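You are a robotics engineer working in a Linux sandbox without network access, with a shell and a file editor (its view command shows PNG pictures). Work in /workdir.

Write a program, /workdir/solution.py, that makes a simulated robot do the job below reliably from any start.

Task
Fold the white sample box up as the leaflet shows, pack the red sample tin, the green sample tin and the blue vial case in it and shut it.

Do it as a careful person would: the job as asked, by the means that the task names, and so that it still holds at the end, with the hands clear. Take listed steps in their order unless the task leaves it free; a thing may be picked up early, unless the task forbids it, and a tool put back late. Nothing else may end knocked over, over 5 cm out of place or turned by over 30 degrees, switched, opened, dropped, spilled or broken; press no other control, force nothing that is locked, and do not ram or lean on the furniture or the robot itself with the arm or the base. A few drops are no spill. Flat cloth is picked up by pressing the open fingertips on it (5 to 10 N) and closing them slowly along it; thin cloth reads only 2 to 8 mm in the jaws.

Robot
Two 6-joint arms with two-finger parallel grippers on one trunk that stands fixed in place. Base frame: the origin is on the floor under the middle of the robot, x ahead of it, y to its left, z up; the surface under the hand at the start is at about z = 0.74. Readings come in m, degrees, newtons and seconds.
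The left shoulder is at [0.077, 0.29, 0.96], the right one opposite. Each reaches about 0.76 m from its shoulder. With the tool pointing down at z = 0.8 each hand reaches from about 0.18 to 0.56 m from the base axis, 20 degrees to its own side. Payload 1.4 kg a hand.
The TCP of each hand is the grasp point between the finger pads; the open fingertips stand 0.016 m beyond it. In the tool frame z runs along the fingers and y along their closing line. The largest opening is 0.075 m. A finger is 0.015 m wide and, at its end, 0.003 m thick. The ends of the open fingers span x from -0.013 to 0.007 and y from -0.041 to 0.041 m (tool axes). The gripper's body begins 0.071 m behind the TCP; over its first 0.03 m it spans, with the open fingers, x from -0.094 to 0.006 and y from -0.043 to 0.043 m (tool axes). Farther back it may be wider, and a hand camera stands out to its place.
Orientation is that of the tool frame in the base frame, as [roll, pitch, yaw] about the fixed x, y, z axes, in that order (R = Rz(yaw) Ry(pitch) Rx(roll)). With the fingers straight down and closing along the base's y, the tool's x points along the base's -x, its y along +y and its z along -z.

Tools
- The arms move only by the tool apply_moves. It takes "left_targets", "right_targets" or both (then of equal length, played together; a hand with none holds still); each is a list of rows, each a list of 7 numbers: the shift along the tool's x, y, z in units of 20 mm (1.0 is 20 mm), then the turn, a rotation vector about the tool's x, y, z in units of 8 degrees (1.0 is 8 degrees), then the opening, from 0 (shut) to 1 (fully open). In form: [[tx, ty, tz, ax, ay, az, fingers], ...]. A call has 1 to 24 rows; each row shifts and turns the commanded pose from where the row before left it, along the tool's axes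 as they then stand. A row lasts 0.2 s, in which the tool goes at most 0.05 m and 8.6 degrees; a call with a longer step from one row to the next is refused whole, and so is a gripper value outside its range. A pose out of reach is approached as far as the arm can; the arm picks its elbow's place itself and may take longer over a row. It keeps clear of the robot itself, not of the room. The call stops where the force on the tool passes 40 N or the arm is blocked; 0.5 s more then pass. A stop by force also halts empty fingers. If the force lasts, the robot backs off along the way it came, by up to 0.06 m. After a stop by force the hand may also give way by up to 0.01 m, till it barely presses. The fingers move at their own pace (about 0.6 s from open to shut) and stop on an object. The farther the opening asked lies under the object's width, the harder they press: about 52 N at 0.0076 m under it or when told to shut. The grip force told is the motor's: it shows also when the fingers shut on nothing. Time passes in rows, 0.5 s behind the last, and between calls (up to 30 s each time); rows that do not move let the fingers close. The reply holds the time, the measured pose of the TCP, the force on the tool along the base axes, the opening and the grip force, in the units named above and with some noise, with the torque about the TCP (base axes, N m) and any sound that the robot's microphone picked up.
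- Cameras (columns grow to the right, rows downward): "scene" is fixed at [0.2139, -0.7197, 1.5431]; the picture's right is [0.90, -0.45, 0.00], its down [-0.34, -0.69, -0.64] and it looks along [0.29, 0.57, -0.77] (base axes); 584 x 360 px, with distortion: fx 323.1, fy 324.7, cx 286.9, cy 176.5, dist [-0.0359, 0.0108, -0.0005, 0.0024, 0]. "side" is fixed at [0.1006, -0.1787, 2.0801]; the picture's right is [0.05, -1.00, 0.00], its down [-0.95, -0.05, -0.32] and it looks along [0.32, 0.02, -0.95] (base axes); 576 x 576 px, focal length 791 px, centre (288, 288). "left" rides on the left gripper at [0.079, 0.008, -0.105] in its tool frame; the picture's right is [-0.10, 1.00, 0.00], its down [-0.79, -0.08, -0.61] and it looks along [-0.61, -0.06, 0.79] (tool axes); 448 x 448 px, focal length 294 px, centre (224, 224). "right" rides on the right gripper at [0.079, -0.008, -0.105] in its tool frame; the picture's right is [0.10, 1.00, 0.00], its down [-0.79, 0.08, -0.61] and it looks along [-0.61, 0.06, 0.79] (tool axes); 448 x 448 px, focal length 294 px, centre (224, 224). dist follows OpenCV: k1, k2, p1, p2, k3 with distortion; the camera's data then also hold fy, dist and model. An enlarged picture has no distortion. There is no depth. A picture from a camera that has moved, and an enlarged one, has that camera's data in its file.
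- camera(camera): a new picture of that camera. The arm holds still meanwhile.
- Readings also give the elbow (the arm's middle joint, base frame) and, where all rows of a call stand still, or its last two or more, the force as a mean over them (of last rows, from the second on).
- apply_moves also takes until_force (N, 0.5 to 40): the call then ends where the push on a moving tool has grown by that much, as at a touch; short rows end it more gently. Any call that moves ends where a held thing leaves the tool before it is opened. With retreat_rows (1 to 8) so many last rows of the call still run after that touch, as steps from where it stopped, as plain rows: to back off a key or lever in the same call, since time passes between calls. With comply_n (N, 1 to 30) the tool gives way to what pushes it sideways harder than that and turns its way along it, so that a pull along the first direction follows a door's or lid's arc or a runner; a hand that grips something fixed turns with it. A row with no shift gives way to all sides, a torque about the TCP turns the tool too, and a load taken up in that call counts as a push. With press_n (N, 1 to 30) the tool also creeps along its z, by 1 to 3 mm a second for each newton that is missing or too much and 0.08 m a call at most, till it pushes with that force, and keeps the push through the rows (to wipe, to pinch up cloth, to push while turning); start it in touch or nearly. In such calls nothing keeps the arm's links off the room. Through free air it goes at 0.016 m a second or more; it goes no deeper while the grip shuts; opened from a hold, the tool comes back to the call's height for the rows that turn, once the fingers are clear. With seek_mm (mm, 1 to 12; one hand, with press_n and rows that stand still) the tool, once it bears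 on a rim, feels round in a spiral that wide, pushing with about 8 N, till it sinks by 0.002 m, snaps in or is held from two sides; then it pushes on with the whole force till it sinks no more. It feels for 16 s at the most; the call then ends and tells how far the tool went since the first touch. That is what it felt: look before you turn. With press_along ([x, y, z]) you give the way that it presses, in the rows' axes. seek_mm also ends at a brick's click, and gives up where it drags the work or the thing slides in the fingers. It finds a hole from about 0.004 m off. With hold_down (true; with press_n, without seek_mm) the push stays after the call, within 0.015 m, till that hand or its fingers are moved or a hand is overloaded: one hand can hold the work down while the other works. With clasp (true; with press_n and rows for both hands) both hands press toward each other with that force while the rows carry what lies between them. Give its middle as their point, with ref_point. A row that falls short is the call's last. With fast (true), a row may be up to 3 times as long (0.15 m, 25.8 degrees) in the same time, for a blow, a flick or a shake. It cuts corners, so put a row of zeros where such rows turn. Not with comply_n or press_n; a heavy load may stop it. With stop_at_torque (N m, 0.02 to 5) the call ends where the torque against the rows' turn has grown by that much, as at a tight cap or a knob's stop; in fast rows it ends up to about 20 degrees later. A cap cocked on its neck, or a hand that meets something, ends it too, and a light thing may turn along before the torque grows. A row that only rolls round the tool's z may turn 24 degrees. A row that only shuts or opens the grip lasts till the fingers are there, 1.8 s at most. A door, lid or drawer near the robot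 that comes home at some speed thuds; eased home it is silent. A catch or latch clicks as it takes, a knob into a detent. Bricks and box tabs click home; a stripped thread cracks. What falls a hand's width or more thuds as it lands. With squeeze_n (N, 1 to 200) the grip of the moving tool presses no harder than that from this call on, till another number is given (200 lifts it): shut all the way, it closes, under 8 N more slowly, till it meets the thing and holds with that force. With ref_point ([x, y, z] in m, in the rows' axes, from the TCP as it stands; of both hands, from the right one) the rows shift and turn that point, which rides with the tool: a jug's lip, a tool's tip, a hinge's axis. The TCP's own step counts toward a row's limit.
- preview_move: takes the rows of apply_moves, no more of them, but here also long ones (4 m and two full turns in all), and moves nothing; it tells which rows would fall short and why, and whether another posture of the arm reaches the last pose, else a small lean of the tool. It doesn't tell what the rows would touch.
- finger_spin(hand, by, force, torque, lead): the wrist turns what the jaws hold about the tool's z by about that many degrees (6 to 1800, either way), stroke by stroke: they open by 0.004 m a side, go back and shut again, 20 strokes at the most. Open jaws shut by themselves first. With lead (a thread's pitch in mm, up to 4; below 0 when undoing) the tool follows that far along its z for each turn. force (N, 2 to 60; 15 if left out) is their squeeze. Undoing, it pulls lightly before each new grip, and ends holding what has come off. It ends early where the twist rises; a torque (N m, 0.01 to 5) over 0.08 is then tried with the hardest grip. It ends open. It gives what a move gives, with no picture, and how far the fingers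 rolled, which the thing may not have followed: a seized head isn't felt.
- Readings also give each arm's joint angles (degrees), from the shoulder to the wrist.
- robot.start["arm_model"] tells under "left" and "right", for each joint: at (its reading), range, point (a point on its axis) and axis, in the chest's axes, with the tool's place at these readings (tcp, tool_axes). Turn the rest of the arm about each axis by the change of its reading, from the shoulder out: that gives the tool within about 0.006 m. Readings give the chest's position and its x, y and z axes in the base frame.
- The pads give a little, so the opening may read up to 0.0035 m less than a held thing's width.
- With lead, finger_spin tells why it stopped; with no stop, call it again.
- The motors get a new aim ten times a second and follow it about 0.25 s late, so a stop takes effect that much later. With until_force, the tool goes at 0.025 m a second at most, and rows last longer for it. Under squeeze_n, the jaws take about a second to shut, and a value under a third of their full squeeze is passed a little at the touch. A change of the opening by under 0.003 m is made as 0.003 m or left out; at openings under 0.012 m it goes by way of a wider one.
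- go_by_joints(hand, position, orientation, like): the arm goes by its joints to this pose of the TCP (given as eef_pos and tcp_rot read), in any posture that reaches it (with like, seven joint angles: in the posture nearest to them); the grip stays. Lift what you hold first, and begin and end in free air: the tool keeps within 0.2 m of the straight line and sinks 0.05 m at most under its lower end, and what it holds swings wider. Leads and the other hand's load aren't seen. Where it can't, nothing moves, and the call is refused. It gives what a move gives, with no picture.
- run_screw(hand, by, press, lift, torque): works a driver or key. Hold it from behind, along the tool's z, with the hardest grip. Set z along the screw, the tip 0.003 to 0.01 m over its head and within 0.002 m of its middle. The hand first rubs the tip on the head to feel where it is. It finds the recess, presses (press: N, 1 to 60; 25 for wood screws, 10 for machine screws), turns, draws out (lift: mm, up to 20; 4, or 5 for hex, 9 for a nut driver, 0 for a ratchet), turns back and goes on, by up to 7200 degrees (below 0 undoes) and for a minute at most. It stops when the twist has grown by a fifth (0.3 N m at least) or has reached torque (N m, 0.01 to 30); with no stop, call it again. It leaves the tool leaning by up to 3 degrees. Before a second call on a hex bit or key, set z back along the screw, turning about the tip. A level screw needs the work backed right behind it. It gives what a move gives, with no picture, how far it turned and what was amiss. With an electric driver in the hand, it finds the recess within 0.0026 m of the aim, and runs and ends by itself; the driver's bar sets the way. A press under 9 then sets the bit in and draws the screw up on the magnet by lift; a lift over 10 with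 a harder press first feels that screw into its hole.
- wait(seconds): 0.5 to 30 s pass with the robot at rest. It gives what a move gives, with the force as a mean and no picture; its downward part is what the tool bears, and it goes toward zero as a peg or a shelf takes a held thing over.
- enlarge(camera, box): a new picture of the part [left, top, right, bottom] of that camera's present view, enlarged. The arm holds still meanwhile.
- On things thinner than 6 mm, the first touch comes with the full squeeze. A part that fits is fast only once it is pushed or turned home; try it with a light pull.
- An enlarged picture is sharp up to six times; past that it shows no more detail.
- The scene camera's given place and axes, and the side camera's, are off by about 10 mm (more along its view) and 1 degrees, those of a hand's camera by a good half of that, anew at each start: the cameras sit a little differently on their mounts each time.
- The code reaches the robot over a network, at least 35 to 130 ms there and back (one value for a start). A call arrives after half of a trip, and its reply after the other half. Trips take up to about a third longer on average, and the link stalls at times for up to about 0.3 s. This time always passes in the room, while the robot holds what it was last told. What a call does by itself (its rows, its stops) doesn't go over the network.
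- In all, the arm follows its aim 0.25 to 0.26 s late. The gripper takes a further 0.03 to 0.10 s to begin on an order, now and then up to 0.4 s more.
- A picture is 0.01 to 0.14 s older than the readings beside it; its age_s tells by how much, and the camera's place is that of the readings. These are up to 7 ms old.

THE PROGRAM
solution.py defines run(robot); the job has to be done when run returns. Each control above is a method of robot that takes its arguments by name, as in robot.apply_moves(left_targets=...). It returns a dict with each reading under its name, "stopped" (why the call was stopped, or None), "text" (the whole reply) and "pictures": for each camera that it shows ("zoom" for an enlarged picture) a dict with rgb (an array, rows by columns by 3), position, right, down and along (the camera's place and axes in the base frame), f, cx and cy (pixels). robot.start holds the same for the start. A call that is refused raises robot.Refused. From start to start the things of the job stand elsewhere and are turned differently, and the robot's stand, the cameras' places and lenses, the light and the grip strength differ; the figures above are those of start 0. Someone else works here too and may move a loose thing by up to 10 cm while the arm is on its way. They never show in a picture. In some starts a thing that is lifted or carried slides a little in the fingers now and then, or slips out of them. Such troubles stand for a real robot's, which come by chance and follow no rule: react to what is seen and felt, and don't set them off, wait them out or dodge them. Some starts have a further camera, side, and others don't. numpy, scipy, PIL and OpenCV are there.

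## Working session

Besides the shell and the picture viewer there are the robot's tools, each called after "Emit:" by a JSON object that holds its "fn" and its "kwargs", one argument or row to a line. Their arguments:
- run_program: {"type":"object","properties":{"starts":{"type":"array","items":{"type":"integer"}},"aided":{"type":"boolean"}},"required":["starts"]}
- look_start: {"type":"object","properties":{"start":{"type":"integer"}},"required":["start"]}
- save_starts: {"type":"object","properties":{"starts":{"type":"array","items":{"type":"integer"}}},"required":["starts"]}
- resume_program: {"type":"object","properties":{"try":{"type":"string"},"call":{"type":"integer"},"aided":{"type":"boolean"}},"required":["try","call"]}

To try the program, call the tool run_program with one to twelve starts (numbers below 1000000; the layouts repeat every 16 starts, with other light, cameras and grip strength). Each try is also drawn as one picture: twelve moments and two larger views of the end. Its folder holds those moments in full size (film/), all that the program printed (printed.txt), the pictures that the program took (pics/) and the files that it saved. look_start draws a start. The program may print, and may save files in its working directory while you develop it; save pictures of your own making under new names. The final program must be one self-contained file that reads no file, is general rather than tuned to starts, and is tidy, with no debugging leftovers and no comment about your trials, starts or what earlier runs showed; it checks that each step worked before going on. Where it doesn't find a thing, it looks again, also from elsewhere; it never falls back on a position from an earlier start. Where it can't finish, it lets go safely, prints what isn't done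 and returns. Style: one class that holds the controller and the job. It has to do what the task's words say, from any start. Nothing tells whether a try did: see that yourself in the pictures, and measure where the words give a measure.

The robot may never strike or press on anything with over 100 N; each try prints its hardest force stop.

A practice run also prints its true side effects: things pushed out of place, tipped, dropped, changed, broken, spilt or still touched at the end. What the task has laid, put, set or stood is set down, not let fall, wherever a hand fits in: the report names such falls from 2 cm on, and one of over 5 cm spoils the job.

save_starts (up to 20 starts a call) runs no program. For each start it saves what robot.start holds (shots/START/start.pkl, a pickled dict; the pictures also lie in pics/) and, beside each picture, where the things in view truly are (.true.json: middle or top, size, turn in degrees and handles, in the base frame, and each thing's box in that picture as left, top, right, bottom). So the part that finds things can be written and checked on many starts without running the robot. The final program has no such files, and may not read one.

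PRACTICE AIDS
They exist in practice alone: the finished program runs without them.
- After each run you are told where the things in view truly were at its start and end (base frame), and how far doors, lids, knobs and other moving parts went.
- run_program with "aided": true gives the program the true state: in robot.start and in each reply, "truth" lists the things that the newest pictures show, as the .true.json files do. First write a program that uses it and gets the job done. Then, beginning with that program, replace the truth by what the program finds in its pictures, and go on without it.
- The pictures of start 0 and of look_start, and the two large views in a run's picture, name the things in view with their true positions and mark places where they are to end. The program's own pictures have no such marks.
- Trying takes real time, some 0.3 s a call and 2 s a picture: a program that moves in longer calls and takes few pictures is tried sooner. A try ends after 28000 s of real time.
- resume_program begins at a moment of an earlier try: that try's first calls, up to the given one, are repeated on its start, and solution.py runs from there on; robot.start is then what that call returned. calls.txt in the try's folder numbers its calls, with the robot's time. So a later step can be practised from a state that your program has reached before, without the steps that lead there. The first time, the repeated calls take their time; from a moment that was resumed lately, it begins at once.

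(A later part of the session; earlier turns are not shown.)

```bash
cd /workdir && cat src/c_ctl.py
```

```text
# ---------------------------------------------------------------- the controller and the job

# Each arm's error in the joints, true less read, as five terms a joint: zero offset, flex, drag by friction,
# play, and a rest that fades with the posture. The estimate holds the box's x, y, z and yaw before them.
ERROR_MEAN = np.r_[np.zeros(12), np.full(6, -.12), np.zeros(12)]
ERROR_SPREAD = np.r_[1.5, 2.5, 3, 3, 2.5, 2, .01, .08, .2, .8, .7, .1, np.full(6, .07),
                     .01, .01, .01, .3, .5, .7, .2, .15, .2, .3, .35, .3]
SEARCH = [vec(x, y) for x in range(-100, 101, 25) for y in range(-100, 101, 25) if np.hypot(x, y) < 115]
MOST_STRAIN = 85.   # a command much farther from the hand than this counts as a blocked arm

PARKED = {LEFT: vec(310, 300, 900), RIGHT: vec(330, -330, 900)}
BEHIND_LID = vec(0, -280, 100)
SHOULDER = vec(77, 290)     # the left one, from above
# From where the left camera seeks the items (base frame), and the row in which they wait while the box is folded.
VANTAGES = [vec(300, 130, 960), vec(385, 30, 930), vec(400, 240, 950), vec(250, 260, 950), vec(320, -60, 915)]
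WAITING_ROW = 250
FREE_DEPTH = 592    # the leaflet stands beyond this x
# The room that the flat blank and the fingers at its edges take up.
ROOM = np.array(mirrored([(90, -345), (180, -260), (180, 0), (150, 20), (150, 150), (100, 205)]), np.float32)
# Where the left hand holds the card down, how it is turned, and its force.
ON_BASE, ON_LID = ((0, 60), tool(0, 30, -70), 17), ((0, -150), tool(0, 32, -75), 23)
# How each lifted panel is swept: at which spot of its crease, with what turn and opening of the tool, how far the
# pushing fingertip stays from the card, the lean that the tool adds, the fold to reach, the force added for the ears,
# the fold to keep, and how the card is held meanwhile.
SWEEPS = {name: Record(**dict(zip(('spot', 'turn', 'opening', 'offset', 'lean', 'peak', 'extra', 'least', 'holder'), way)))
          for name, *way in (('near side', (-86.5, -40), tool(85, 8, 0), 70, 1, 0, 154, 9, 85, ON_BASE),
                             ('far side', (86.5, -45), tool(0, 18, 50), 0, 8, 20, 160, 9, 85, ON_BASE),
                             ('near wing', (-82.3, -215), tool(85, 17, 60), 70, 1, 0, 161, 0, 92, ON_LID),
                             ('far wing', (82.3, -205), tool(0, 18, 50), 0, 8, 20, 160, 0, 92, ON_LID),
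                             ('flap', (0, -283.2), tool(0, 10, 90), 0, 3, 0, 116, 0, 58, ON_LID))}
# The panels of the double front wall, and where along it and with what turn the left hand rolls it.
WALL, ROLL_X, ROLL_TURN = ('front', 'top', 'inner'), -58, tool(0, 26, 180)


class Unfinished(Exception):
    """The job can't go on."""


class Mishap(Exception):
    """A step went wrong; it may be tried again."""


class BoxJob:
    def __init__(self, robot):
        self.robot, self.state, self.cameras = robot, robot.start, list(robot.start['pictures'])
        self.mean = np.r_[0, 0, TABLE, 0, ERROR_MEAN, ERROR_MEAN]
        self.cov = np.diag(np.r_[15, 15, 3, 2, ERROR_SPREAD, ERROR_SPREAD] ** 2)
        self.folds = {name: 0. for name in NAMES[1:]}
        self.arms, self.items, self.edge, self.berth, self.held = {}, {}, None, None, None
        self.round, self.stopped, self.taken_from = 0, False, None
        for k, hand in enumerate((LEFT, RIGHT)):
            chain = make_chain(robot.start['arm_model'][hand], vec(*robot.start['chest position']))
            self.arms[hand] = Record(chain=chain, terms=slice(4 + 30 * k, 34 + 30 * k), drag=np.zeros(6),
                                     seen_at=chain.at, mount=None, tips=[None, None], eye=None, opening=FULL_OPENING, holds=None)
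            self.find_mount(hand, make_view(robot.start['pictures'][hand]))
            self.resync(hand)

    # ------------------------------------------------------------ readings

    def call(self, control, **arguments):
        reply = getattr(self.robot, control)(**arguments)
        if 'left_eef_pos' in reply:
            self.state = reply
        return reply

    def read_pose(self, hand):
        return (vec(*self.state[hand + '_eef_pos']) * 1000,
                Rotation.from_euler('xyz', self.state[hand + '_tcp_rot'], degrees=True).as_matrix())

    def width(self, hand):
        return self.state[hand + '_width'] * 1000

    def grip(self, hand):
        return self.state[hand + '_grip_force']

    def read_joints(self, hand):
        return inverse(self.arms[hand].chain, *self.read_pose(hand), vec(*self.state[hand + '_joint angles'])[JOINTS], 5)[0]

    def error_terms(self, arm, q):
        """The matrix that takes an arm's part of the estimate to its joints' errors at the angles q."""
        torques = gravity_torques(arm.chain, q)
        terms = np.ones(6), torques - USUAL_TORQUES, arm.drag, np.tanh(torques / .05), np.full(6, self.likeness(arm, q))
        return np.hstack([np.diag(term) for term in terms])

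    @staticmethod
    def likeness(arm, q):
        return np.exp(-norm((q - arm.seen_at) * (1, 1, 1, 1, 1, .4)) / 60)

    def box_frame(self, mean=None):
        mean = self.mean if mean is None else mean
        return mean[:3], rz(mean[3])

    def to_box(self, place, turn):
        origin, axes = self.box_frame()
        return (place - origin) @ axes, axes.T @ turn

    def to_base(self, place, turn):
        origin, axes = self.box_frame()
        return origin + axes @ place, axes @ turn

    def true_pose(self, hand, q=None):
        """Where the fingers' end is taken to be, in the base frame."""
        arm = self.arms[hand]
        q = self.read_joints(hand) if q is None else q
        tcp, turn = forward(arm.chain, q + self.error_terms(arm, q) @ self.mean[arm.terms])[:2]
        return tcp + turn @ TIP, turn

    def tip(self, hand):
        """Where the fingers' end is taken to be, in the box's frame."""
        return self.to_box(*self.true_pose(hand))

    def lag(self, hand):
        """From where the fingers' end is to where it was sent."""
        return self.aim(hand)[0] - self.tip(hand)[0]

    # ------------------------------------------------------------ motion

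    def resync(self, hand):
        """Takes the measured pose as the commanded one, as the robot does after a stop."""
        arm = self.arms[hand]
        arm.command, arm.q = self.read_pose(hand), self.read_joints(hand)
        arm.drag, arm.strain, arm.trim, arm.load = np.zeros(6), np.zeros(6), np.zeros(6), push()

    def take_over(self, hand):
        """Sets the robot's commanded pose to a known one: that which the hand has now, in free air."""
        self.resync(hand)
        self.call('go_by_joints', hand=hand, position=self.state[hand + '_eef_pos'],
                  orientation=self.state[hand + '_tcp_rot'], like=self.state[hand + '_joint angles'])

    def aim(self, hand):
        """The pose that the hand was last sent to, in the box's frame, its opening and its load."""
        arm = self.arms[hand]
        return (*self.to_box(*self.true_pose(hand, arm.q)), arm.opening, arm.load)

    def command_for(self, arm, place, turn, load):
        """The pose to command so that the fingers' end truly comes to a pose in the box's frame and exerts a load."""
        place, turn = self.to_base(place, turn)
        error = self.error_terms(arm, arm.q) @ self.mean[arm.terms]
        q, miss = inverse(arm.chain, place - turn @ TIP, turn, arm.q + error, 16)
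        excess = q - np.clip(q, arm.chain.range[0] + error + 1, arm.chain.range[1] + error - 1)
        if miss > 3 or np.abs(excess).max() > 8:
            raise Mishap('a pose is out of reach')
        for _ in range(3 * excess.any()):   # at a joint's limit the tool's turn gives way, not its place
            tcp, turn, jacobian, _ = forward(arm.chain, q - excess)
            q[:3] += np.linalg.lstsq(jacobian[:3, :3], place - turn @ TIP - tcp, rcond=.05)[0]
        q = q - excess
        force, torque = load.reshape(2, 3) @ self.box_frame()[1].T
        jacobian = forward(arm.chain, q)[2]
        strain = (np.degrees(jacobian[:3]).T @ force / 1000
                  + jacobian[3:].T @ (torque + np.cross(turn @ TIP, force) / 1000)) / STIFFNESS
        strain *= MOST_STRAIN / max(norm(jacobian[:3] @ strain), MOST_STRAIN)
        q = q - self.error_terms(arm, q - error) @ self.mean[arm.terms]
        change = q - arm.q + .1 * (strain - arm.strain)
        arm.load, arm.strain = load, strain
        arm.drag, arm.q = np.clip(arm.drag + np.sign(change) * np.maximum(np.abs(change) - .02, 0) / .08, -1, 1), q
        friction = DEAD_BAND + LOADED_BAND * (np.abs(gravity_torques(arm.chain, q)) - USUAL_TORQUES)
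        return forward(arm.chain, np.clip(q + strain + friction * arm.drag + arm.trim, *arm.chain.range))[:2]

    def leeway(self, hand, *stations):
        """By how many degrees the joints stay within their ranges at the worst of these stations."""
        arm, least = self.arms[hand], np.inf
        for station in stations:
            place, turn = self.to_base(*station[:2])
            q, miss = inverse(arm.chain, place - turn @ TIP, turn, arm.chain.at, 30)
            q = q - self.error_terms(arm, q) @ self.mean[arm.terms]
            least = min(least, (q - arm.chain.range[0]).min(), (arm.chain.range[1] - q).min(), q[2] / 2 - 14, 40 - 40 * miss)
        return least

    def move(self, paths, step=25, swing=6, rest=0, mend=None, **options):
        """Takes each hand through its stations (place, turn, opening, load; None keeps one); both pass theirs together.

        With mend, that share of the joints' present lag is added to the commands; without it, such additions fade.
        Returns the replies' text, which tells what was heard.
        """
        before = {hand: Record(**vars(arm)) for hand, arm in self.arms.items()}
        paths = {hand: self.complete(hand, path, max(map(len, paths.values()))) for hand, path in paths.items()}
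        for hand in paths if mend else ():
            arm = self.arms[hand]
            arm.trim = .75 * arm.trim + mend * np.clip(arm.q - self.read_joints(hand), -5, 5)
        try:
            rows, ends = self.plan(paths, step, swing, rest, 1 if mend else .6)
        except Mishap:
            for hand, arm in before.items():
                vars(self.arms[hand]).update(vars(arm))
            raise
        heard = ''
        for first in range(0, ends[-1], 24):
            reply = self.call('apply_moves', **{hand + '_targets': rows[hand][first:first + 24] for hand in rows}, **options)
            heard += reply['text']
            trouble = reply['stopped'] or next((f'{key}: {reply[key]}' for key in reply if 'out of reach' in key), None)
            if trouble:
                pressing = {hand: [self.aim(hand)] for hand, arm in self.arms.items() if hand not in rows and arm.load.any()}
                for hand in self.arms if reply['stopped'] else rows:
                    self.resync(hand)
                self.stopped, left = True, re.search(r'row (\d+).*left the tool', trouble)
                if not left or self.held:
                    raise Mishap(f'a move was cut short ({trouble})')
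                # The robot also stops where a panel of the box passes out from between the fingers.
                if pressing:
                    self.move(pressing, rest=1)
                done = np.searchsorted(ends[:-1], first + int(left[1]))
                return heard + self.move({hand: path[done + 1:] for hand, path in paths.items()}, step, swing, rest, mend, **options)
        return heard

    def complete(self, hand, path, count):
        """The hand's present aim, then that many stations with nothing left out."""
        stations = [self.aim(hand)]
        for station in [*path, *[()] * (count - len(path))]:
            station = (*(station if isinstance(station, tuple) else (station,)), None, None, None, None)
            stations.append(tuple(old if new is None else new for old, new in zip(stations[-1], station)))
        return stations

    def plan(self, paths, step, swing, rest, fading):
        """Each hand's rows for complete paths, and after how many of them each station is reached."""
        rows, ends = {hand: [] for hand in paths}, []
        for k in range(1, max(map(len, paths.values()))):
            legs = {hand: (path[k - 1], path[k], rotvec(path[k - 1][1].T @ path[k][1])) for hand, path in paths.items()}
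            openings = {hand: path[k][2] for hand, path in paths.items()}
            count = max(int(max(.1, norm(goal[0] - start[0]) / step, norm(turn) / swing, norm(goal[3][:3] - start[3][:3]) / 5) - .02) + 1
                        for start, goal, turn in legs.values())
            for part in np.arange(1, count + 1) / count:
                for hand in paths:
                    self.arms[hand].trim = self.arms[hand].trim * fading
                self.add_rows(rows, openings, {hand: self.command_for(
                    self.arms[hand], start[0] + (goal[0] - start[0]) * part, start[1] @ rot(turn * part),
                    start[3] + (goal[3] - start[3]) * part) for hand, (start, goal, turn) in legs.items()})
            ends.append(max(map(len, rows.values())))
        for _ in range(rest):
            self.add_rows(rows, openings, {hand: self.arms[hand].command for hand in paths})
        return rows, [*ends[:-1], ends[-1] + rest]

    def add_rows(self, rows, openings, poses):
        """Appends to each hand's rows as many as the longest way to these commanded poses needs."""
        ways = {hand: (place - self.arms[hand].command[0], rotvec(self.arms[hand].command[1].T @ turn))
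                for hand, (place, turn) in poses.items()}
        count = max(int(max(norm(shift) / 49, norm(turn) / 8.5)) + 1 for shift, turn in ways.values())
        for hand, (shift, turn) in ways.items():
            arm = self.arms[hand]
            for k in range(count):
                axes = arm.command[1] @ rot(turn * k / count)
                rows[hand].append([*(shift @ axes / count / 20).tolist(), *(turn / count / 8).tolist(),
                                   float(np.clip(openings[hand] / FULL_OPENING, 0, 1))])
            arm.command, arm.opening = poses[hand], openings[hand]

    def clench(self, hand, opening, squeeze=200):
        """Moves the fingers alone and waits till they are there."""
        self.arms[hand].opening = opening
        self.call('apply_moves', **{hand + '_targets': [[0.] * 6 + [opening / FULL_OPENING]]}, squeeze_n=squeeze)

    def travel(self, goals, height=85, rest=1):
        """Takes hands to (place, turn, opening) by way of a height at which they pass over the box."""
        paths = {}
        for hand, (place, turn, opening) in goals.items():
            start, before = self.aim(hand)[:2]
            start, above = vec(*start[:2], max(start[2], height)), vec(*place[:2], max(place[2] + 15, height))
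            midway = [((start + above) / 2, tool(-self.mean[3]))] if norm(rotvec(before.T @ turn)) > 135 else []
            paths[hand] = [(start, None, None, push()), *midway, (above, turn, opening), place + 15 * UP, place + 6 * UP, place]
        self.move(paths, step=35, swing=8.3, rest=rest)

    # ------------------------------------------------------------ calibration

    def loosen_box(self, shift, turn):
        """Tells the estimate that the box may have moved by about so much."""
        self.cov[:4, :4] += np.diag(vec(shift, shift, 0, turn) ** 2)

    def find_mount(self, hand, view):
        """Notes where the hand's camera is said to sit and, once both open fingertips show, where it truly sits."""
        arm = self.arms[hand]
        if arm.mount is None:
            tcp, turn = self.read_pose(hand)
            arm.mount = Record(eye=(view.eye - tcp) @ turn, turn=turn.T @ view.turn)
        if arm.eye is None and self.width(hand) > 70:
            arm.tips = [find_tip(view, arm.mount, self.width(hand), side) or known for side, known in zip((-1, 1), arm.tips)]
            arm.eye = find_eye(arm.tips, arm.mount) if all(arm.tips) else None

    def snap(self, hand):
        """A picture of a hand's camera, and the joint angles that the readings gave for it."""
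        arm = self.arms[hand]
        view = make_view(self.call('camera', camera=hand)['pictures'][hand])
        self.find_mount(hand, view)
        if arm.eye is None:
            raise Mishap('the camera does not make out its fingertips')
        turn = view.turn @ arm.mount.turn.T
        return view, inverse(arm.chain, view.eye - turn @ arm.mount.eye, turn, self.read_joints(hand), 5)[0]

    def camera_pose(self, hand, q):
        """The axes and the eye of a hand's camera in the base frame."""
        arm = self.arms[hand]
        place, turn = self.true_pose(hand, q)
        return turn @ arm.mount.turn, place + turn @ (arm.eye - TIP)

    def look(self, hand, loose=None, guesses=({},)):
        """Fits the box to a hand's picture, and so mends the estimate and the loose folds (name: spread).

        The fit sets out from each of the guesses, which are folds that differ from those believed.
        Where it explains the picture badly, the box is sought all round in case it has been moved.
        """
        arm, loose = self.arms[hand], loose or {}
        view, q = self.snap(hand)
        if self.folds['front'] > 60:    # the inside of the box is now as dark as the grippers
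            view.dark &= own_shape(view, arm.eye, arm.mount.turn, self.width(hand))
        rest, kept = np.arange(arm.terms.stop - 6, arm.terms.stop), self.likeness(arm, q) * .9
        self.mean[rest] *= kept
        self.cov[rest] *= kept
        self.cov[:, rest] *= kept
        self.cov[rest, rest] += (1 - kept ** 2) * ERROR_SPREAD[-6:] ** 2
        arm.seen_at = q
        fit = self.fit_box(arm, view, q, self.cov, loose, guesses)
        if len(fit.fitting) < max(25, 1.5 * len(fit.missing)):
            wide = self.cov + np.diag(np.r_[60, 60, 0, 10, np.zeros(60)] ** 2)
            wide = self.fit_box(arm, view, q, wide, loose, guesses[:1], SEARCH)
            fit = wide if wide.score > max(fit.score, 20) + 30 else fit
        fit.view, fit.q, fit.good = view, q, len(fit.fitting) > max(25, .6 * len(fit.missing))
        if fit.good:
            self.folds, self.mean, self.cov = fit.folds, fit.mean, fit.new_cov
        return fit

    def fit_box(self, arm, view, q, cov, loose, guesses, shifts=None):
        """The best fit from these guesses and shifts of the box, with the estimate that follows from it."""
        terms = self.error_terms(arm, q)
        tcp, turn, jacobian, _ = forward(arm.chain, q + terms @ self.mean[arm.terms])
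        # How the tool's pose about its TCP, as seen from the box, changes with the estimate.
        effect = np.zeros((6, len(self.mean)))
        effect[:, arm.terms], effect[:3, :3] = jacobian @ terms, -np.eye(3)
        effect[:, 3] = -np.r_[np.radians(np.cross(UP, tcp - self.mean[:3])), UP]
        spread = effect @ cov @ effect.T + np.diag(vec(.3, .3, .3, .1, .1, .1) ** 2)
        root = np.linalg.cholesky(spread)

        def model(folds, x):
            change = root @ x[:6]
            axes = rot(change[3:]) @ turn
            eye, camera = self.to_box(tcp + change[:3] + axes @ arm.eye, axes @ arm.mount.turn)
            return {**folds, **{name: folds[name] + loose[name] * v for name, v in zip(loose, x[6:])}}, camera, eye

        if shifts is None:
            doubt = (2.5 * np.sqrt(np.trace(spread[:3, :3])) + 5 * np.sqrt(np.trace(spread[3:, 3:]))
                     + 2 * max(loose.values(), default=0))
            reaches = [reach for reach in (70, 50, 30, 20, 14, 8) if reach < doubt + 10]
            starts = [(reaches[k:], np.zeros(6)) for k in range(min(3, len(reaches)))]
        else:
            starts = [((40, 28, 18, 10), np.linalg.solve(root, effect[:, :2] @ shift)) for shift in shifts]
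        fit, best = None, -np.inf
        for guess in guesses:
            for reaches, x in starts:
                trial = fit_edges(view, partial(model, {**self.folds, **guess}), (*reaches, 5, 3, 3), np.r_[x, np.zeros(len(loose))])
                merit = trial.score - 3 * (guess is not guesses[0]) - .5 * sum(support(trial, name)[1] for name in guess)
                if merit > best:
                    fit, best = trial, merit
        gain = cov @ effect.T @ np.linalg.inv(root).T
        fit.mean, fit.new_cov = self.mean + gain @ fit.x[:6], cov - gain @ (np.eye(6) - fit.cov[:6, :6]) @ gain.T
        return fit

    def approach(self, hand, place, turn, opening, loose=None, guesses=({},), height=85):
        """Takes a hand to a place above the box and looks, till it is there by what it sees."""
        for _ in range(3):
            self.travel({hand: (place, turn, opening)}, height)
            fit = self.look(hand, loose, guesses)
            if not fit.good:
                raise Mishap('the box is not where it was')
            if norm(self.tip(hand)[0] - place) < 18:
                return fit
            height = place[2]
        raise Mishap('the hand does not get to its place')

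    def gauge(self, hand, name, others=(), **loose):
        """Measures a fold, which is as believed or near one of the other angles."""
        believed = self.folds[name]
        fit = self.look(hand, {name: 5, **loose}, [{name: fold} for fold in (believed, *others) if not 0 < abs(fold - believed) < 8])
        if not fit.good:
            raise Mishap('the box is not where it was')
        return self.folds[name]
```

```bash
cd /workdir && cat src/d_fold.py
```

```text
    # ------------------------------------------------------------ holding and moving the blank

    def hold(self, hand, spot, turn, force=17):
        """Has a hand's shut fingers press the card down at spot, unless they do so already."""
        if self.arms[hand].holds != spot:
            self.park(OTHER[hand])
            self.lift_off(hand)
            self.approach(hand, vec(*spot, 65), turn, 0)
            self.move({hand: [vec(*spot, 25), *landing(vec(*spot, CARD + 1), push(z=-force))]}, step=15)
            self.arms[hand].holds = spot

    def lift_off(self, hand):
        """Takes a hand's load off and raises it above the box's walls."""
        place = self.aim(hand)[0]
        self.arms[hand].holds = None
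        if place[2] < 65:
            self.move({hand: [(None, None, None, push()), vec(*place[:2], 72)]}, step=35, rest=1)

    def park(self, hand):
        """Takes a hand out of the other's way."""
        place, turn = self.to_box(PARKED[hand], DOWN)
        self.lift_off(hand)
        if norm(self.aim(hand)[0] - place) > 25:
            self.move({hand: [(self.aim(hand)[0] + 30 * UP, None, None, push()), (place, turn, FULL_OPENING)]}, step=40, swing=8.3)

    def slide(self, goal):
        """Slides the box toward goal (x, y in the base frame) under the right hand's open fingertips, which slip a little."""
        self.berth, traction = goal, .7
        for stroke in range(5):
            if norm(goal - self.mean[:2]) < 11:
                return True
            self.park(LEFT)
            turn, shift = tool(-self.mean[3]), vec(*(goal - self.mean[:2]), 0) @ self.box_frame()[1]
            for spot in (vec(0, -20, CARD), vec(-30, -30, CARD), vec(-50, -35, CARD), vec(0, -180, CARD)):
                if self.leeway(RIGHT, (spot, turn), (spot + shift / traction, turn)) > 4:
                    break
            if stroke == 0:
                self.approach(RIGHT, spot + 65 * UP, turn, FULL_OPENING)
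            start, shift = self.mean[:2].copy(), vec(*(goal - self.mean[:2]), 0) @ self.box_frame()[1]
            along = shift / norm(shift)
            self.move({RIGHT: [spot + 65 * UP, spot + 25 * UP, *landing(spot, push(z=-14))]}, step=18)
            landed = self.tip(RIGHT)[0]
            self.move({RIGHT: [(None, None, None, push(*(6 * along[:2]), -14)), spot + shift / traction + 4 * along]}, step=14, rest=1)
            moved = self.tip(RIGHT)[0] - landed
            self.trace(RIGHT, 'slid')
            self.move({RIGHT: [(landed * UP + (landed + moved) * (1 - UP), None, None, push(z=-8))]})
            self.lift_off(RIGHT)
            self.mean[:2] += traction * (self.box_frame()[1] @ moved)[:2]
            self.loosen_box(4 + .15 * norm(shift), 2 + .03 * norm(shift))
            if not self.look(RIGHT).good:
                break
            traction = np.clip(norm(self.mean[:2] - start) / max(norm(moved), 1), .55, 1)
        return norm(goal - self.mean[:2]) < 11

    def moor(self, berth):
        """Slides the box to a berth unless it lies near enough to that to be worked on."""
        self.berth, away = berth, self.mean[:2] - berth
        return (-13 < away[0] < 13 and abs(away[1]) < 28) or self.slide(berth)

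    def carry(self, side, goal):
        """Takes the box by a raised side wall and slides it to goal (x, y, yaw in the base frame)."""
        self.berth, start = goal[:2], self.mean[[0, 1, 3]]
        if norm(goal[:2] - start[:2]) < 10 and abs(goal[2] - start[2]) < 4:
            return True
        self.park(LEFT)
        out, place, turn = rz(CREASES[side][1])[:, 0], vec(*CREASES[side][0], 22), tool(90) @ ry(-12)
        self.approach(RIGHT, place + 6 * out + 50 * UP, turn, 60, {side: 4})
        self.move({RIGHT: [place + 6 * out, (place + 2 * out, None, 25), (place, None, 0)]}, step=12, rest=4, squeeze_n=45)
        self.trace(RIGHT, 'gripped')
        if self.width(RIGHT) > .8:
            start = self.mean[[0, 1, 3]]
            poses = np.linspace(start, goal, int(max(norm(goal[:2] - start[:2]) / 15, abs(goal[2] - start[2]) / 3)) + 2)[1:]
            self.loosen_box(5, 2)
            self.move({RIGHT: [self.to_box(vec(x, y, self.mean[2]) + rz(yaw) @ (place + 2 * UP), rz(yaw) @ turn)
                               for x, y, yaw in poses]}, rest=2)
            self.mean[[0, 1, 3]] = goal
        self.move({RIGHT: [(place + 3 * out, None, 20), (place + 8 * out, None, 50), (), place + 8 * out + 60 * UP]},
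                  rest=1, squeeze_n=200)
        self.gauge(RIGHT, side, (70,))
        return norm(goal[:2] - self.mean[:2]) < 16 and abs(goal[2] - self.mean[3]) < 6

    # ------------------------------------------------------------ folding

    def pinch(self, name):
        """Lifts a flat panel's edge well off the table with one hand.

        One pad is closed against the panel's edge while the other fingertip, pressed on the card, slides
        just over the crease. The hand then rolls about the crease and takes the panel along.
        """
        if self.folds[name] > 13:
            return True
        hand = LEFT if name == 'inner' else RIGHT
        spot, outward, length = CREASES[name]
        out, hinge, span = rz(outward)[:, 0], vec(*spot, CARD), length - 5
        pressure, tilts = (25, (-3.5, -2.5, -4.5)) if outward == 180 else (21, (-2, -1, -3.5))

        def station(inset, lean, width, opening=None, force=pressure, share=1., inward=0):
            along = out * cos(lean) + UP * sin(lean)
            return (hinge - inset * out + along * width / 2, tool((outward + 90) % 180, lean, outward) @ ry(-skew),
                    opening or width, push(*(-force * UP - inward * along), at=-along * width / 2 * share))

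        # A lean along the crease can spare the wrist, but it weakens the bite.
        for roll, skew in [(54, 0), (50, 0), *sorted(product(range(34, 48, 2), (0, 8, 16, 24)), key=lambda way: way[1] - 1.1 * way[0])]:
            if self.leeway(hand, station(10, -3, length + 15), station(-3, roll, span)) > 2.5:
                break
        for k, tilt in enumerate(np.roll(tilts, -(self.round // 2))):
            self.moor(self.berth)
            self.park(OTHER[hand])
            down = station(10, tilt, length + 15, force=15, share=.2)
            self.approach(hand, down[0] + 55 * UP, down[1], FULL_OPENING, {name: 3}, height=55 if k else 85)
            self.move({hand: [(down[0] + 25 * UP, *down[1:3]), *landing(down[0], down[3])]}, step=15)
            self.move({hand: [station(min(10, width - length + 2), tilt, width, force=15, share=.2)
                              for width in np.linspace(length + 15, span, 6)[1:]]}, rest=1)
            self.move({hand: [station(-3, tilt, span, span + 4, share=.7)]}, rest=1)
            self.move({hand: [station(-3, tilt, span, span - 8, share=.7, inward=4)]}, rest=4, squeeze_n=10 + 1.5 * k)
            self.trace(hand, f'bite {name} {roll} {skew} {tilt}')
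            lean = 0
            if self.width(hand) > length - 7.5 and self.grip(hand) > 4:
                lean = roll
                self.move({hand: [station(-3, part, span, span - 8, inward=4) for part in np.linspace(tilt, roll, 25)[1:]]})
                self.call('wait', seconds=1.5)
                self.trace(hand, 'roll')
            held = lean and self.grip(hand) > 3.5
            self.move({hand: [station(-3, lean, span + 6, span + 11, 12)]}, rest=1, squeeze_n=200)
            free = station(-3, lean, span + 6, span + 11, 0)
            self.move({hand: [free, free[0] + 16 * UP, (down[0] + 60 * UP, down[1], FULL_OPENING)]}, step=30, swing=8, rest=1)
            self.loosen_box(4, 1)
            self.folds[name] = set_angle(roll) - 2 if held else min(lean, 10)
            if self.gauge(hand, name, (0, 20)) > (13 if held else 18):
                return True
        return False

    def sweep(self, name):
        """Pushes a lifted panel far over with a fingertip of the right hand, sets the crease and eases it back."""
        way, (_, outward, length) = SWEEPS[name], CREASES[name]
        if self.folds[name] >= way.least:
            return True
        if not self.pinch(name):
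            return False
        self.moor(self.berth)
        self.hold(LEFT, *way.holder)
        out, hinge = rz(outward)[:, 0], vec(*way.spot, CARD / 2)

        def station(fold, share=1):
            along, normal = out * cos(fold) + UP * sin(fold), out * sin(fold) - UP * cos(fold)
            force = np.interp(fold, (60, 90, 163), (2.5, 4.5, 7.5)) + way.extra * np.clip((fold - 135) / 20, 0, 1.3)
            force *= share * np.clip((fold - angle) / max(10, angle - 20), 0, 1)
            turn = rot(np.cross(UP, out) * np.interp(fold, (90, 135), (0, way.lean))) @ way.turn
            if fold < 90:
                depth = min(np.interp(fold, (65, 90), (15, 10)), max(length * sin(fold) * .47, 6))
                place, normal = hinge + length * along + CARD / 2 * normal - depth * UP + way.offset * out, out
            else:
                place = hinge + (length - 10) * along + (CARD / 2 + way.offset * sin(fold)) * normal
            finger = turn[:, 1] * way.opening / 2
            return place - finger, turn, way.opening, push(*(-force * normal), at=finger)

        angle = self.folds[name]
        self.approach(RIGHT, station(angle)[0] + 22 * out + 55 * UP, way.turn, way.opening, {name: 4})
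        angle = self.folds[name]
        start, peak = station(angle)[0], way.peak + 4 * (angle > way.least - 12)
        self.move({RIGHT: [start + 22 * out + 20 * UP, start + 18 * out + 11 * UP, start + 15 * out + 7 * UP]}, step=12, rest=1)
        self.trace(RIGHT, 'high')
        self.move({RIGHT: [start + 12 * out + 4 * UP, start + 8 * out + 2 * UP, start + 4 * out + UP]}, step=12, rest=1, mend=.6)
        self.trace(RIGHT, 'low')
        legs = np.r_[angle, np.linspace(angle + 10, peak, int((peak - angle) / 22) + 2)]
        for first, last in zip(legs, legs[1:]):
            self.move({RIGHT: [station(fold) for fold in np.linspace(first, last, 4)[1:]]}, step=8, mend=.6)
            self.trace(RIGHT, f'leg {last:.0f}')
            if norm(self.lag(RIGHT)) > 22:
                peak = max(first, angle)
                break
        else:
            self.move({RIGHT: [()]}, rest=19, mend=.6)
            self.trace(RIGHT, 'peak')
        back = max(set_angle(peak) - 20, 10)
        self.move({RIGHT: [*(station(fold, 0) for fold in np.linspace(peak, back, 7)), station(back)[0] + 8 * out + 50 * UP]},
                  step=15, rest=1)
        self.loosen_box(3, 1.5)
        self.folds[name] = max(set_angle(peak) + 3, angle)
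        ears = [ear for ear in NAMES if PANELS[ear][0] == name]
        self.folds.update({ear: min(self.folds[ear], -30) for ear in ears if self.folds[ear] < 20 and peak > 145})
        return self.gauge(RIGHT, name, range(20, 100, 18), **dict.fromkeys(ears, 8)) >= way.least

    def fold_ear(self, which, end):
        """Takes an ear by its faces and turns it in about its crease, while the side wall stays upright."""
        side, ear = which + ' side', f'{which} {end} ear'
        across, along = 1 if which == 'far' else -1, 1 if end == 'front' else -1
        hand, peak, least = (LEFT, 154, 83) if end == 'front' else (RIGHT, 160, 88)
        if self.folds[ear] >= least:
            return True
        peak += 5 * (self.folds[ear] > least - 12)
        self.hold(OTHER[hand], *(((0, -150), tool(0, 20, 70), 20) if hand == LEFT else ON_BASE))

        def spot(fold, radius=38):
            return vec(across * (86.5 - radius * sin(fold)), along * (78.2 + radius * cos(fold)), 31)

        def station(fold, opening):
            return spot(fold), tool(across * along * (fold - 90)) @ ry(-14 * (across > 0) * fold / peak), opening

        def beside():
            """Where the open jaws come down round the ear."""
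            if self.folds[ear] > first:
                return spot(self.folds[ear])
            inward = spot(first + 1) - spot(first - 1)
            return spot(self.folds[ear], 40) + 8 * inward / norm(inward)

        first = next((fold for fold in (0, 8, 16) if self.leeway(hand, station(fold, 0)) > 4), 24)
        self.approach(hand, beside() + 50 * UP, station(max(first, self.folds[ear]), 0)[1], 54, {side: 3, ear: 8})
        around, first = beside(), max(first, self.folds[ear])
        self.move({hand: [(around + 25 * UP, station(first, 0)[1]), around + 8 * UP, around]}, step=12, rest=1)
        self.move({hand: [((around + spot(first)) / 2, None, 30), station(first, 12)]}, step=8, rest=1)
        self.clench(hand, 0, 22)
        self.trace(hand, 'ear held')
        held = self.width(hand) > 1.8
        if held:
            self.move({hand: [station(fold, 0) for fold in np.linspace(first, peak, 18)[1:]]}, swing=8)
            self.call('wait', seconds=4)
            self.trace(hand, 'ear peak')
            held = self.width(hand) > 1.8
            self.move({hand: [station(fold, 0) for fold in np.linspace(peak, set_angle(peak) + 3, 8)[1:]]}, swing=8)
            self.folds[ear] = set_angle(peak)
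        place = self.aim(hand)[0]   # the ear is looked at from beside it, since it doesn't show edge on
        self.move({hand: [(None, None, 25), (), place + 32 * UP, (place + (0, 45 * along, 55), None, 50)]}, rest=1, squeeze_n=200)
        self.loosen_box(2, 1)
        return self.gauge(hand, ear, (72,) if held else range(-30, 100, 20), **{side: 2}) >= least

    def roll_front(self):
        """Raises the front wall, rolls its inner wall over the ears and presses the tabs home."""
        self.hold(RIGHT, (-40, -10), tool(0, 30, 80))
        if self.folds['front'] > 0:     # the wall has been rolled before, and has sprung back or stuck
            self.approach(LEFT, vec(ROLL_X, 165, 105), ROLL_TURN, 0, dict.fromkeys(WALL, 4), [dict(zip(WALL, folds)) for folds in (
                (51, 24, 72), (53, 6, 72), (53, 6, 50), (53, 6, 32), (28, 4, 24), (4, 2, 18), (88, 52, 122), (88, 15, 105))], 105)
        else:
            self.approach(LEFT, vec(ROLL_X, 198, 70), ROLL_TURN, 0, {'inner': 4})
        front, top, inner = (self.folds[name] for name in WALL)
        self.folds['front'] = max(front, 1)
        if top + inner < 55:
            self.tumble_wall(max(front, 0), inner)
        else:
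            self.embrace_wall(front)
        return self.press_tabs()

    def tumble_wall(self, raised, lifted):
        """Pushes on the lifted inner wall, which raises the front wall first and then goes over and down."""
        def station(front, top, inner, depth, opening, force):
            """One fingertip on the inner wall's outer face, the other that opening (or, below 0, that gap) before the wall."""
            frame, total = panel_frames({'front': front, 'top': top, 'inner': inner})['inner'], front + top + inner
            if total < 90:
                place, along = frame[0] @ vec(ROLL_X, 185, 0) + frame[1] + vec(0, 3.5, -depth), vec(0, -1, 0)
            else:
                place, along = frame[0] @ vec(ROLL_X, 183.9 - depth, 0) + frame[1], vec(0, -sin(total), cos(total))
                place = place + vec(0, np.interp(total, (150, 210), (3, 0)), 0)
            opening = opening if opening > 0 else 83.1 - opening - place[1]
            return place + (0, opening / 2, 0), ROLL_TURN, opening, push(*(force * along))

        parts, grip = np.linspace(raised / 97, 1, 17), np.clip(46.4 * sin(lifted) / 2, 6, 10)
        path = [station(97 * part, 13 * min(1, 3 * part), np.interp(part, parts[[0, -1]], (lifted, 58)),
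                        np.interp(part, (.2, .5), (grip, 10)), np.interp(part, (.15, .75), (.1, 58)), 3) for part in parts]
        start = path[0][0]
        self.move({LEFT: [(start + (0, 20, 16), None, path[0][2]), start + (0, 16, 8), start + (0, 11, 3), start + (0, 5, 1)]},
                  step=12, rest=1, squeeze_n=200)
        self.trace(LEFT, 'low')
        self.move({LEFT: path}, step=10)
        self.trace(LEFT, 'over')
        self.move({LEFT: [station(front, 13, inner, 9, -gap, force) for front, inner, gap, force in (
            (96, 70, 14, 4), (96, 80, 12, 4), (96, 90, 10, 5), (94, 100, 8, 6), (94, 110, 6, 7), (94, 120, 4, 7))]}, step=8, rest=1)
        self.trace(LEFT, 'down')

    def embrace_wall(self, raised):
        """One fingertip holds the front wall upright while the other brings the already bent inner wall down."""
        def station(front, tilt, opening, force, press=0):
            along, inward, span = rx(front)[:, 1], rx(front)[:, 2], vec(0, -cos(tilt), sin(tilt))
            return (vec(ROLL_X, 81.6, CARD / 2) + 28 * along - CARD / 2 * inward + opening / 2 * span, rx(-tilt) @ ROLL_TURN, opening,
                    push(*(force * inward), at=-opening / 2 * span) + push(z=-press, at=opening / 2 * span))

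        start = station(raised, 42, FULL_OPENING, 0)
        self.move({LEFT: [(start[0] + rx(raised) @ (0, away, -gap), *start[1:3]) for away, gap in ((60, 12), (25, 12), (6, 8), (0, 3))]},
                  step=15, rest=1, squeeze_n=200)
        self.trace(LEFT, 'low')
        self.move({LEFT: [station(front, 42, FULL_OPENING, 4) for front in np.linspace(raised, 92, 6)]}, step=10)
        self.move({LEFT: [station(92, 42, 60, 4), station(92, 36, 54, 4)]}, rest=1)
        self.trace(LEFT, 'over')
        self.move({LEFT: [station(92, tilt, opening, 3, press) for tilt, opening, press in (
            (30, 50, 1), (24, 47, 2), (18, 44, 3), (12, 41, 4), (6, 38, 5), (0, 34, 6))]}, step=8, rest=1)
        self.trace(LEFT, 'down')

    def press_tabs(self):
        """Squeezes the rolled wall, which stands between the left hand's fingers, and presses it down till its tabs click."""
        self.move({LEFT: [(vec(ROLL_X, 73, 24), ROLL_TURN, 22, push(z=-5))]}, rest=1)
        heard = self.move({LEFT: [(vec(ROLL_X, 78, 24), ROLL_TURN, 0, push(z=-3))]}, rest=4)
        self.trace(LEFT, 'squeezed')
        doubled = self.width(LEFT) < 14
        heard += self.move({LEFT: [(None, None, max(13, self.width(LEFT)))]}, rest=3)
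        # The gripper's body now lies over the middle of the ridge and presses it down.
        for height, force in ((20, 6), (16, 12), (14, 18), (12, 24), (12, 24), (11, 26), (10, 27)) if doubled else ():
            heard += self.move({LEFT: [(vec(ROLL_X, 76, height), ROLL_TURN, 13, push(z=-force, at=(110, 0, 35)))]}, step=6, rest=2)
            if force > 20:
                heard += self.move({LEFT: [(None, None, 0)]}, rest=4) + self.move({LEFT: [(None, None, 13)]}, rest=3)
            self.trace(LEFT, 'pressed')
            if heard.count('click') >= 2:
                break
        self.move({LEFT: [(None, None, self.width(LEFT) + 18, push())]}, rest=2)
        self.move({LEFT: [self.aim(LEFT)[0] + 60 * UP]})
        self.loosen_box(3, 1.5)
        if heard.count('click') < 2:
            return False
        self.folds.update(dict.fromkeys((*WALL, 'far side', 'near side', 'far front ear', 'near front ear'), 89.5))
        return True
```

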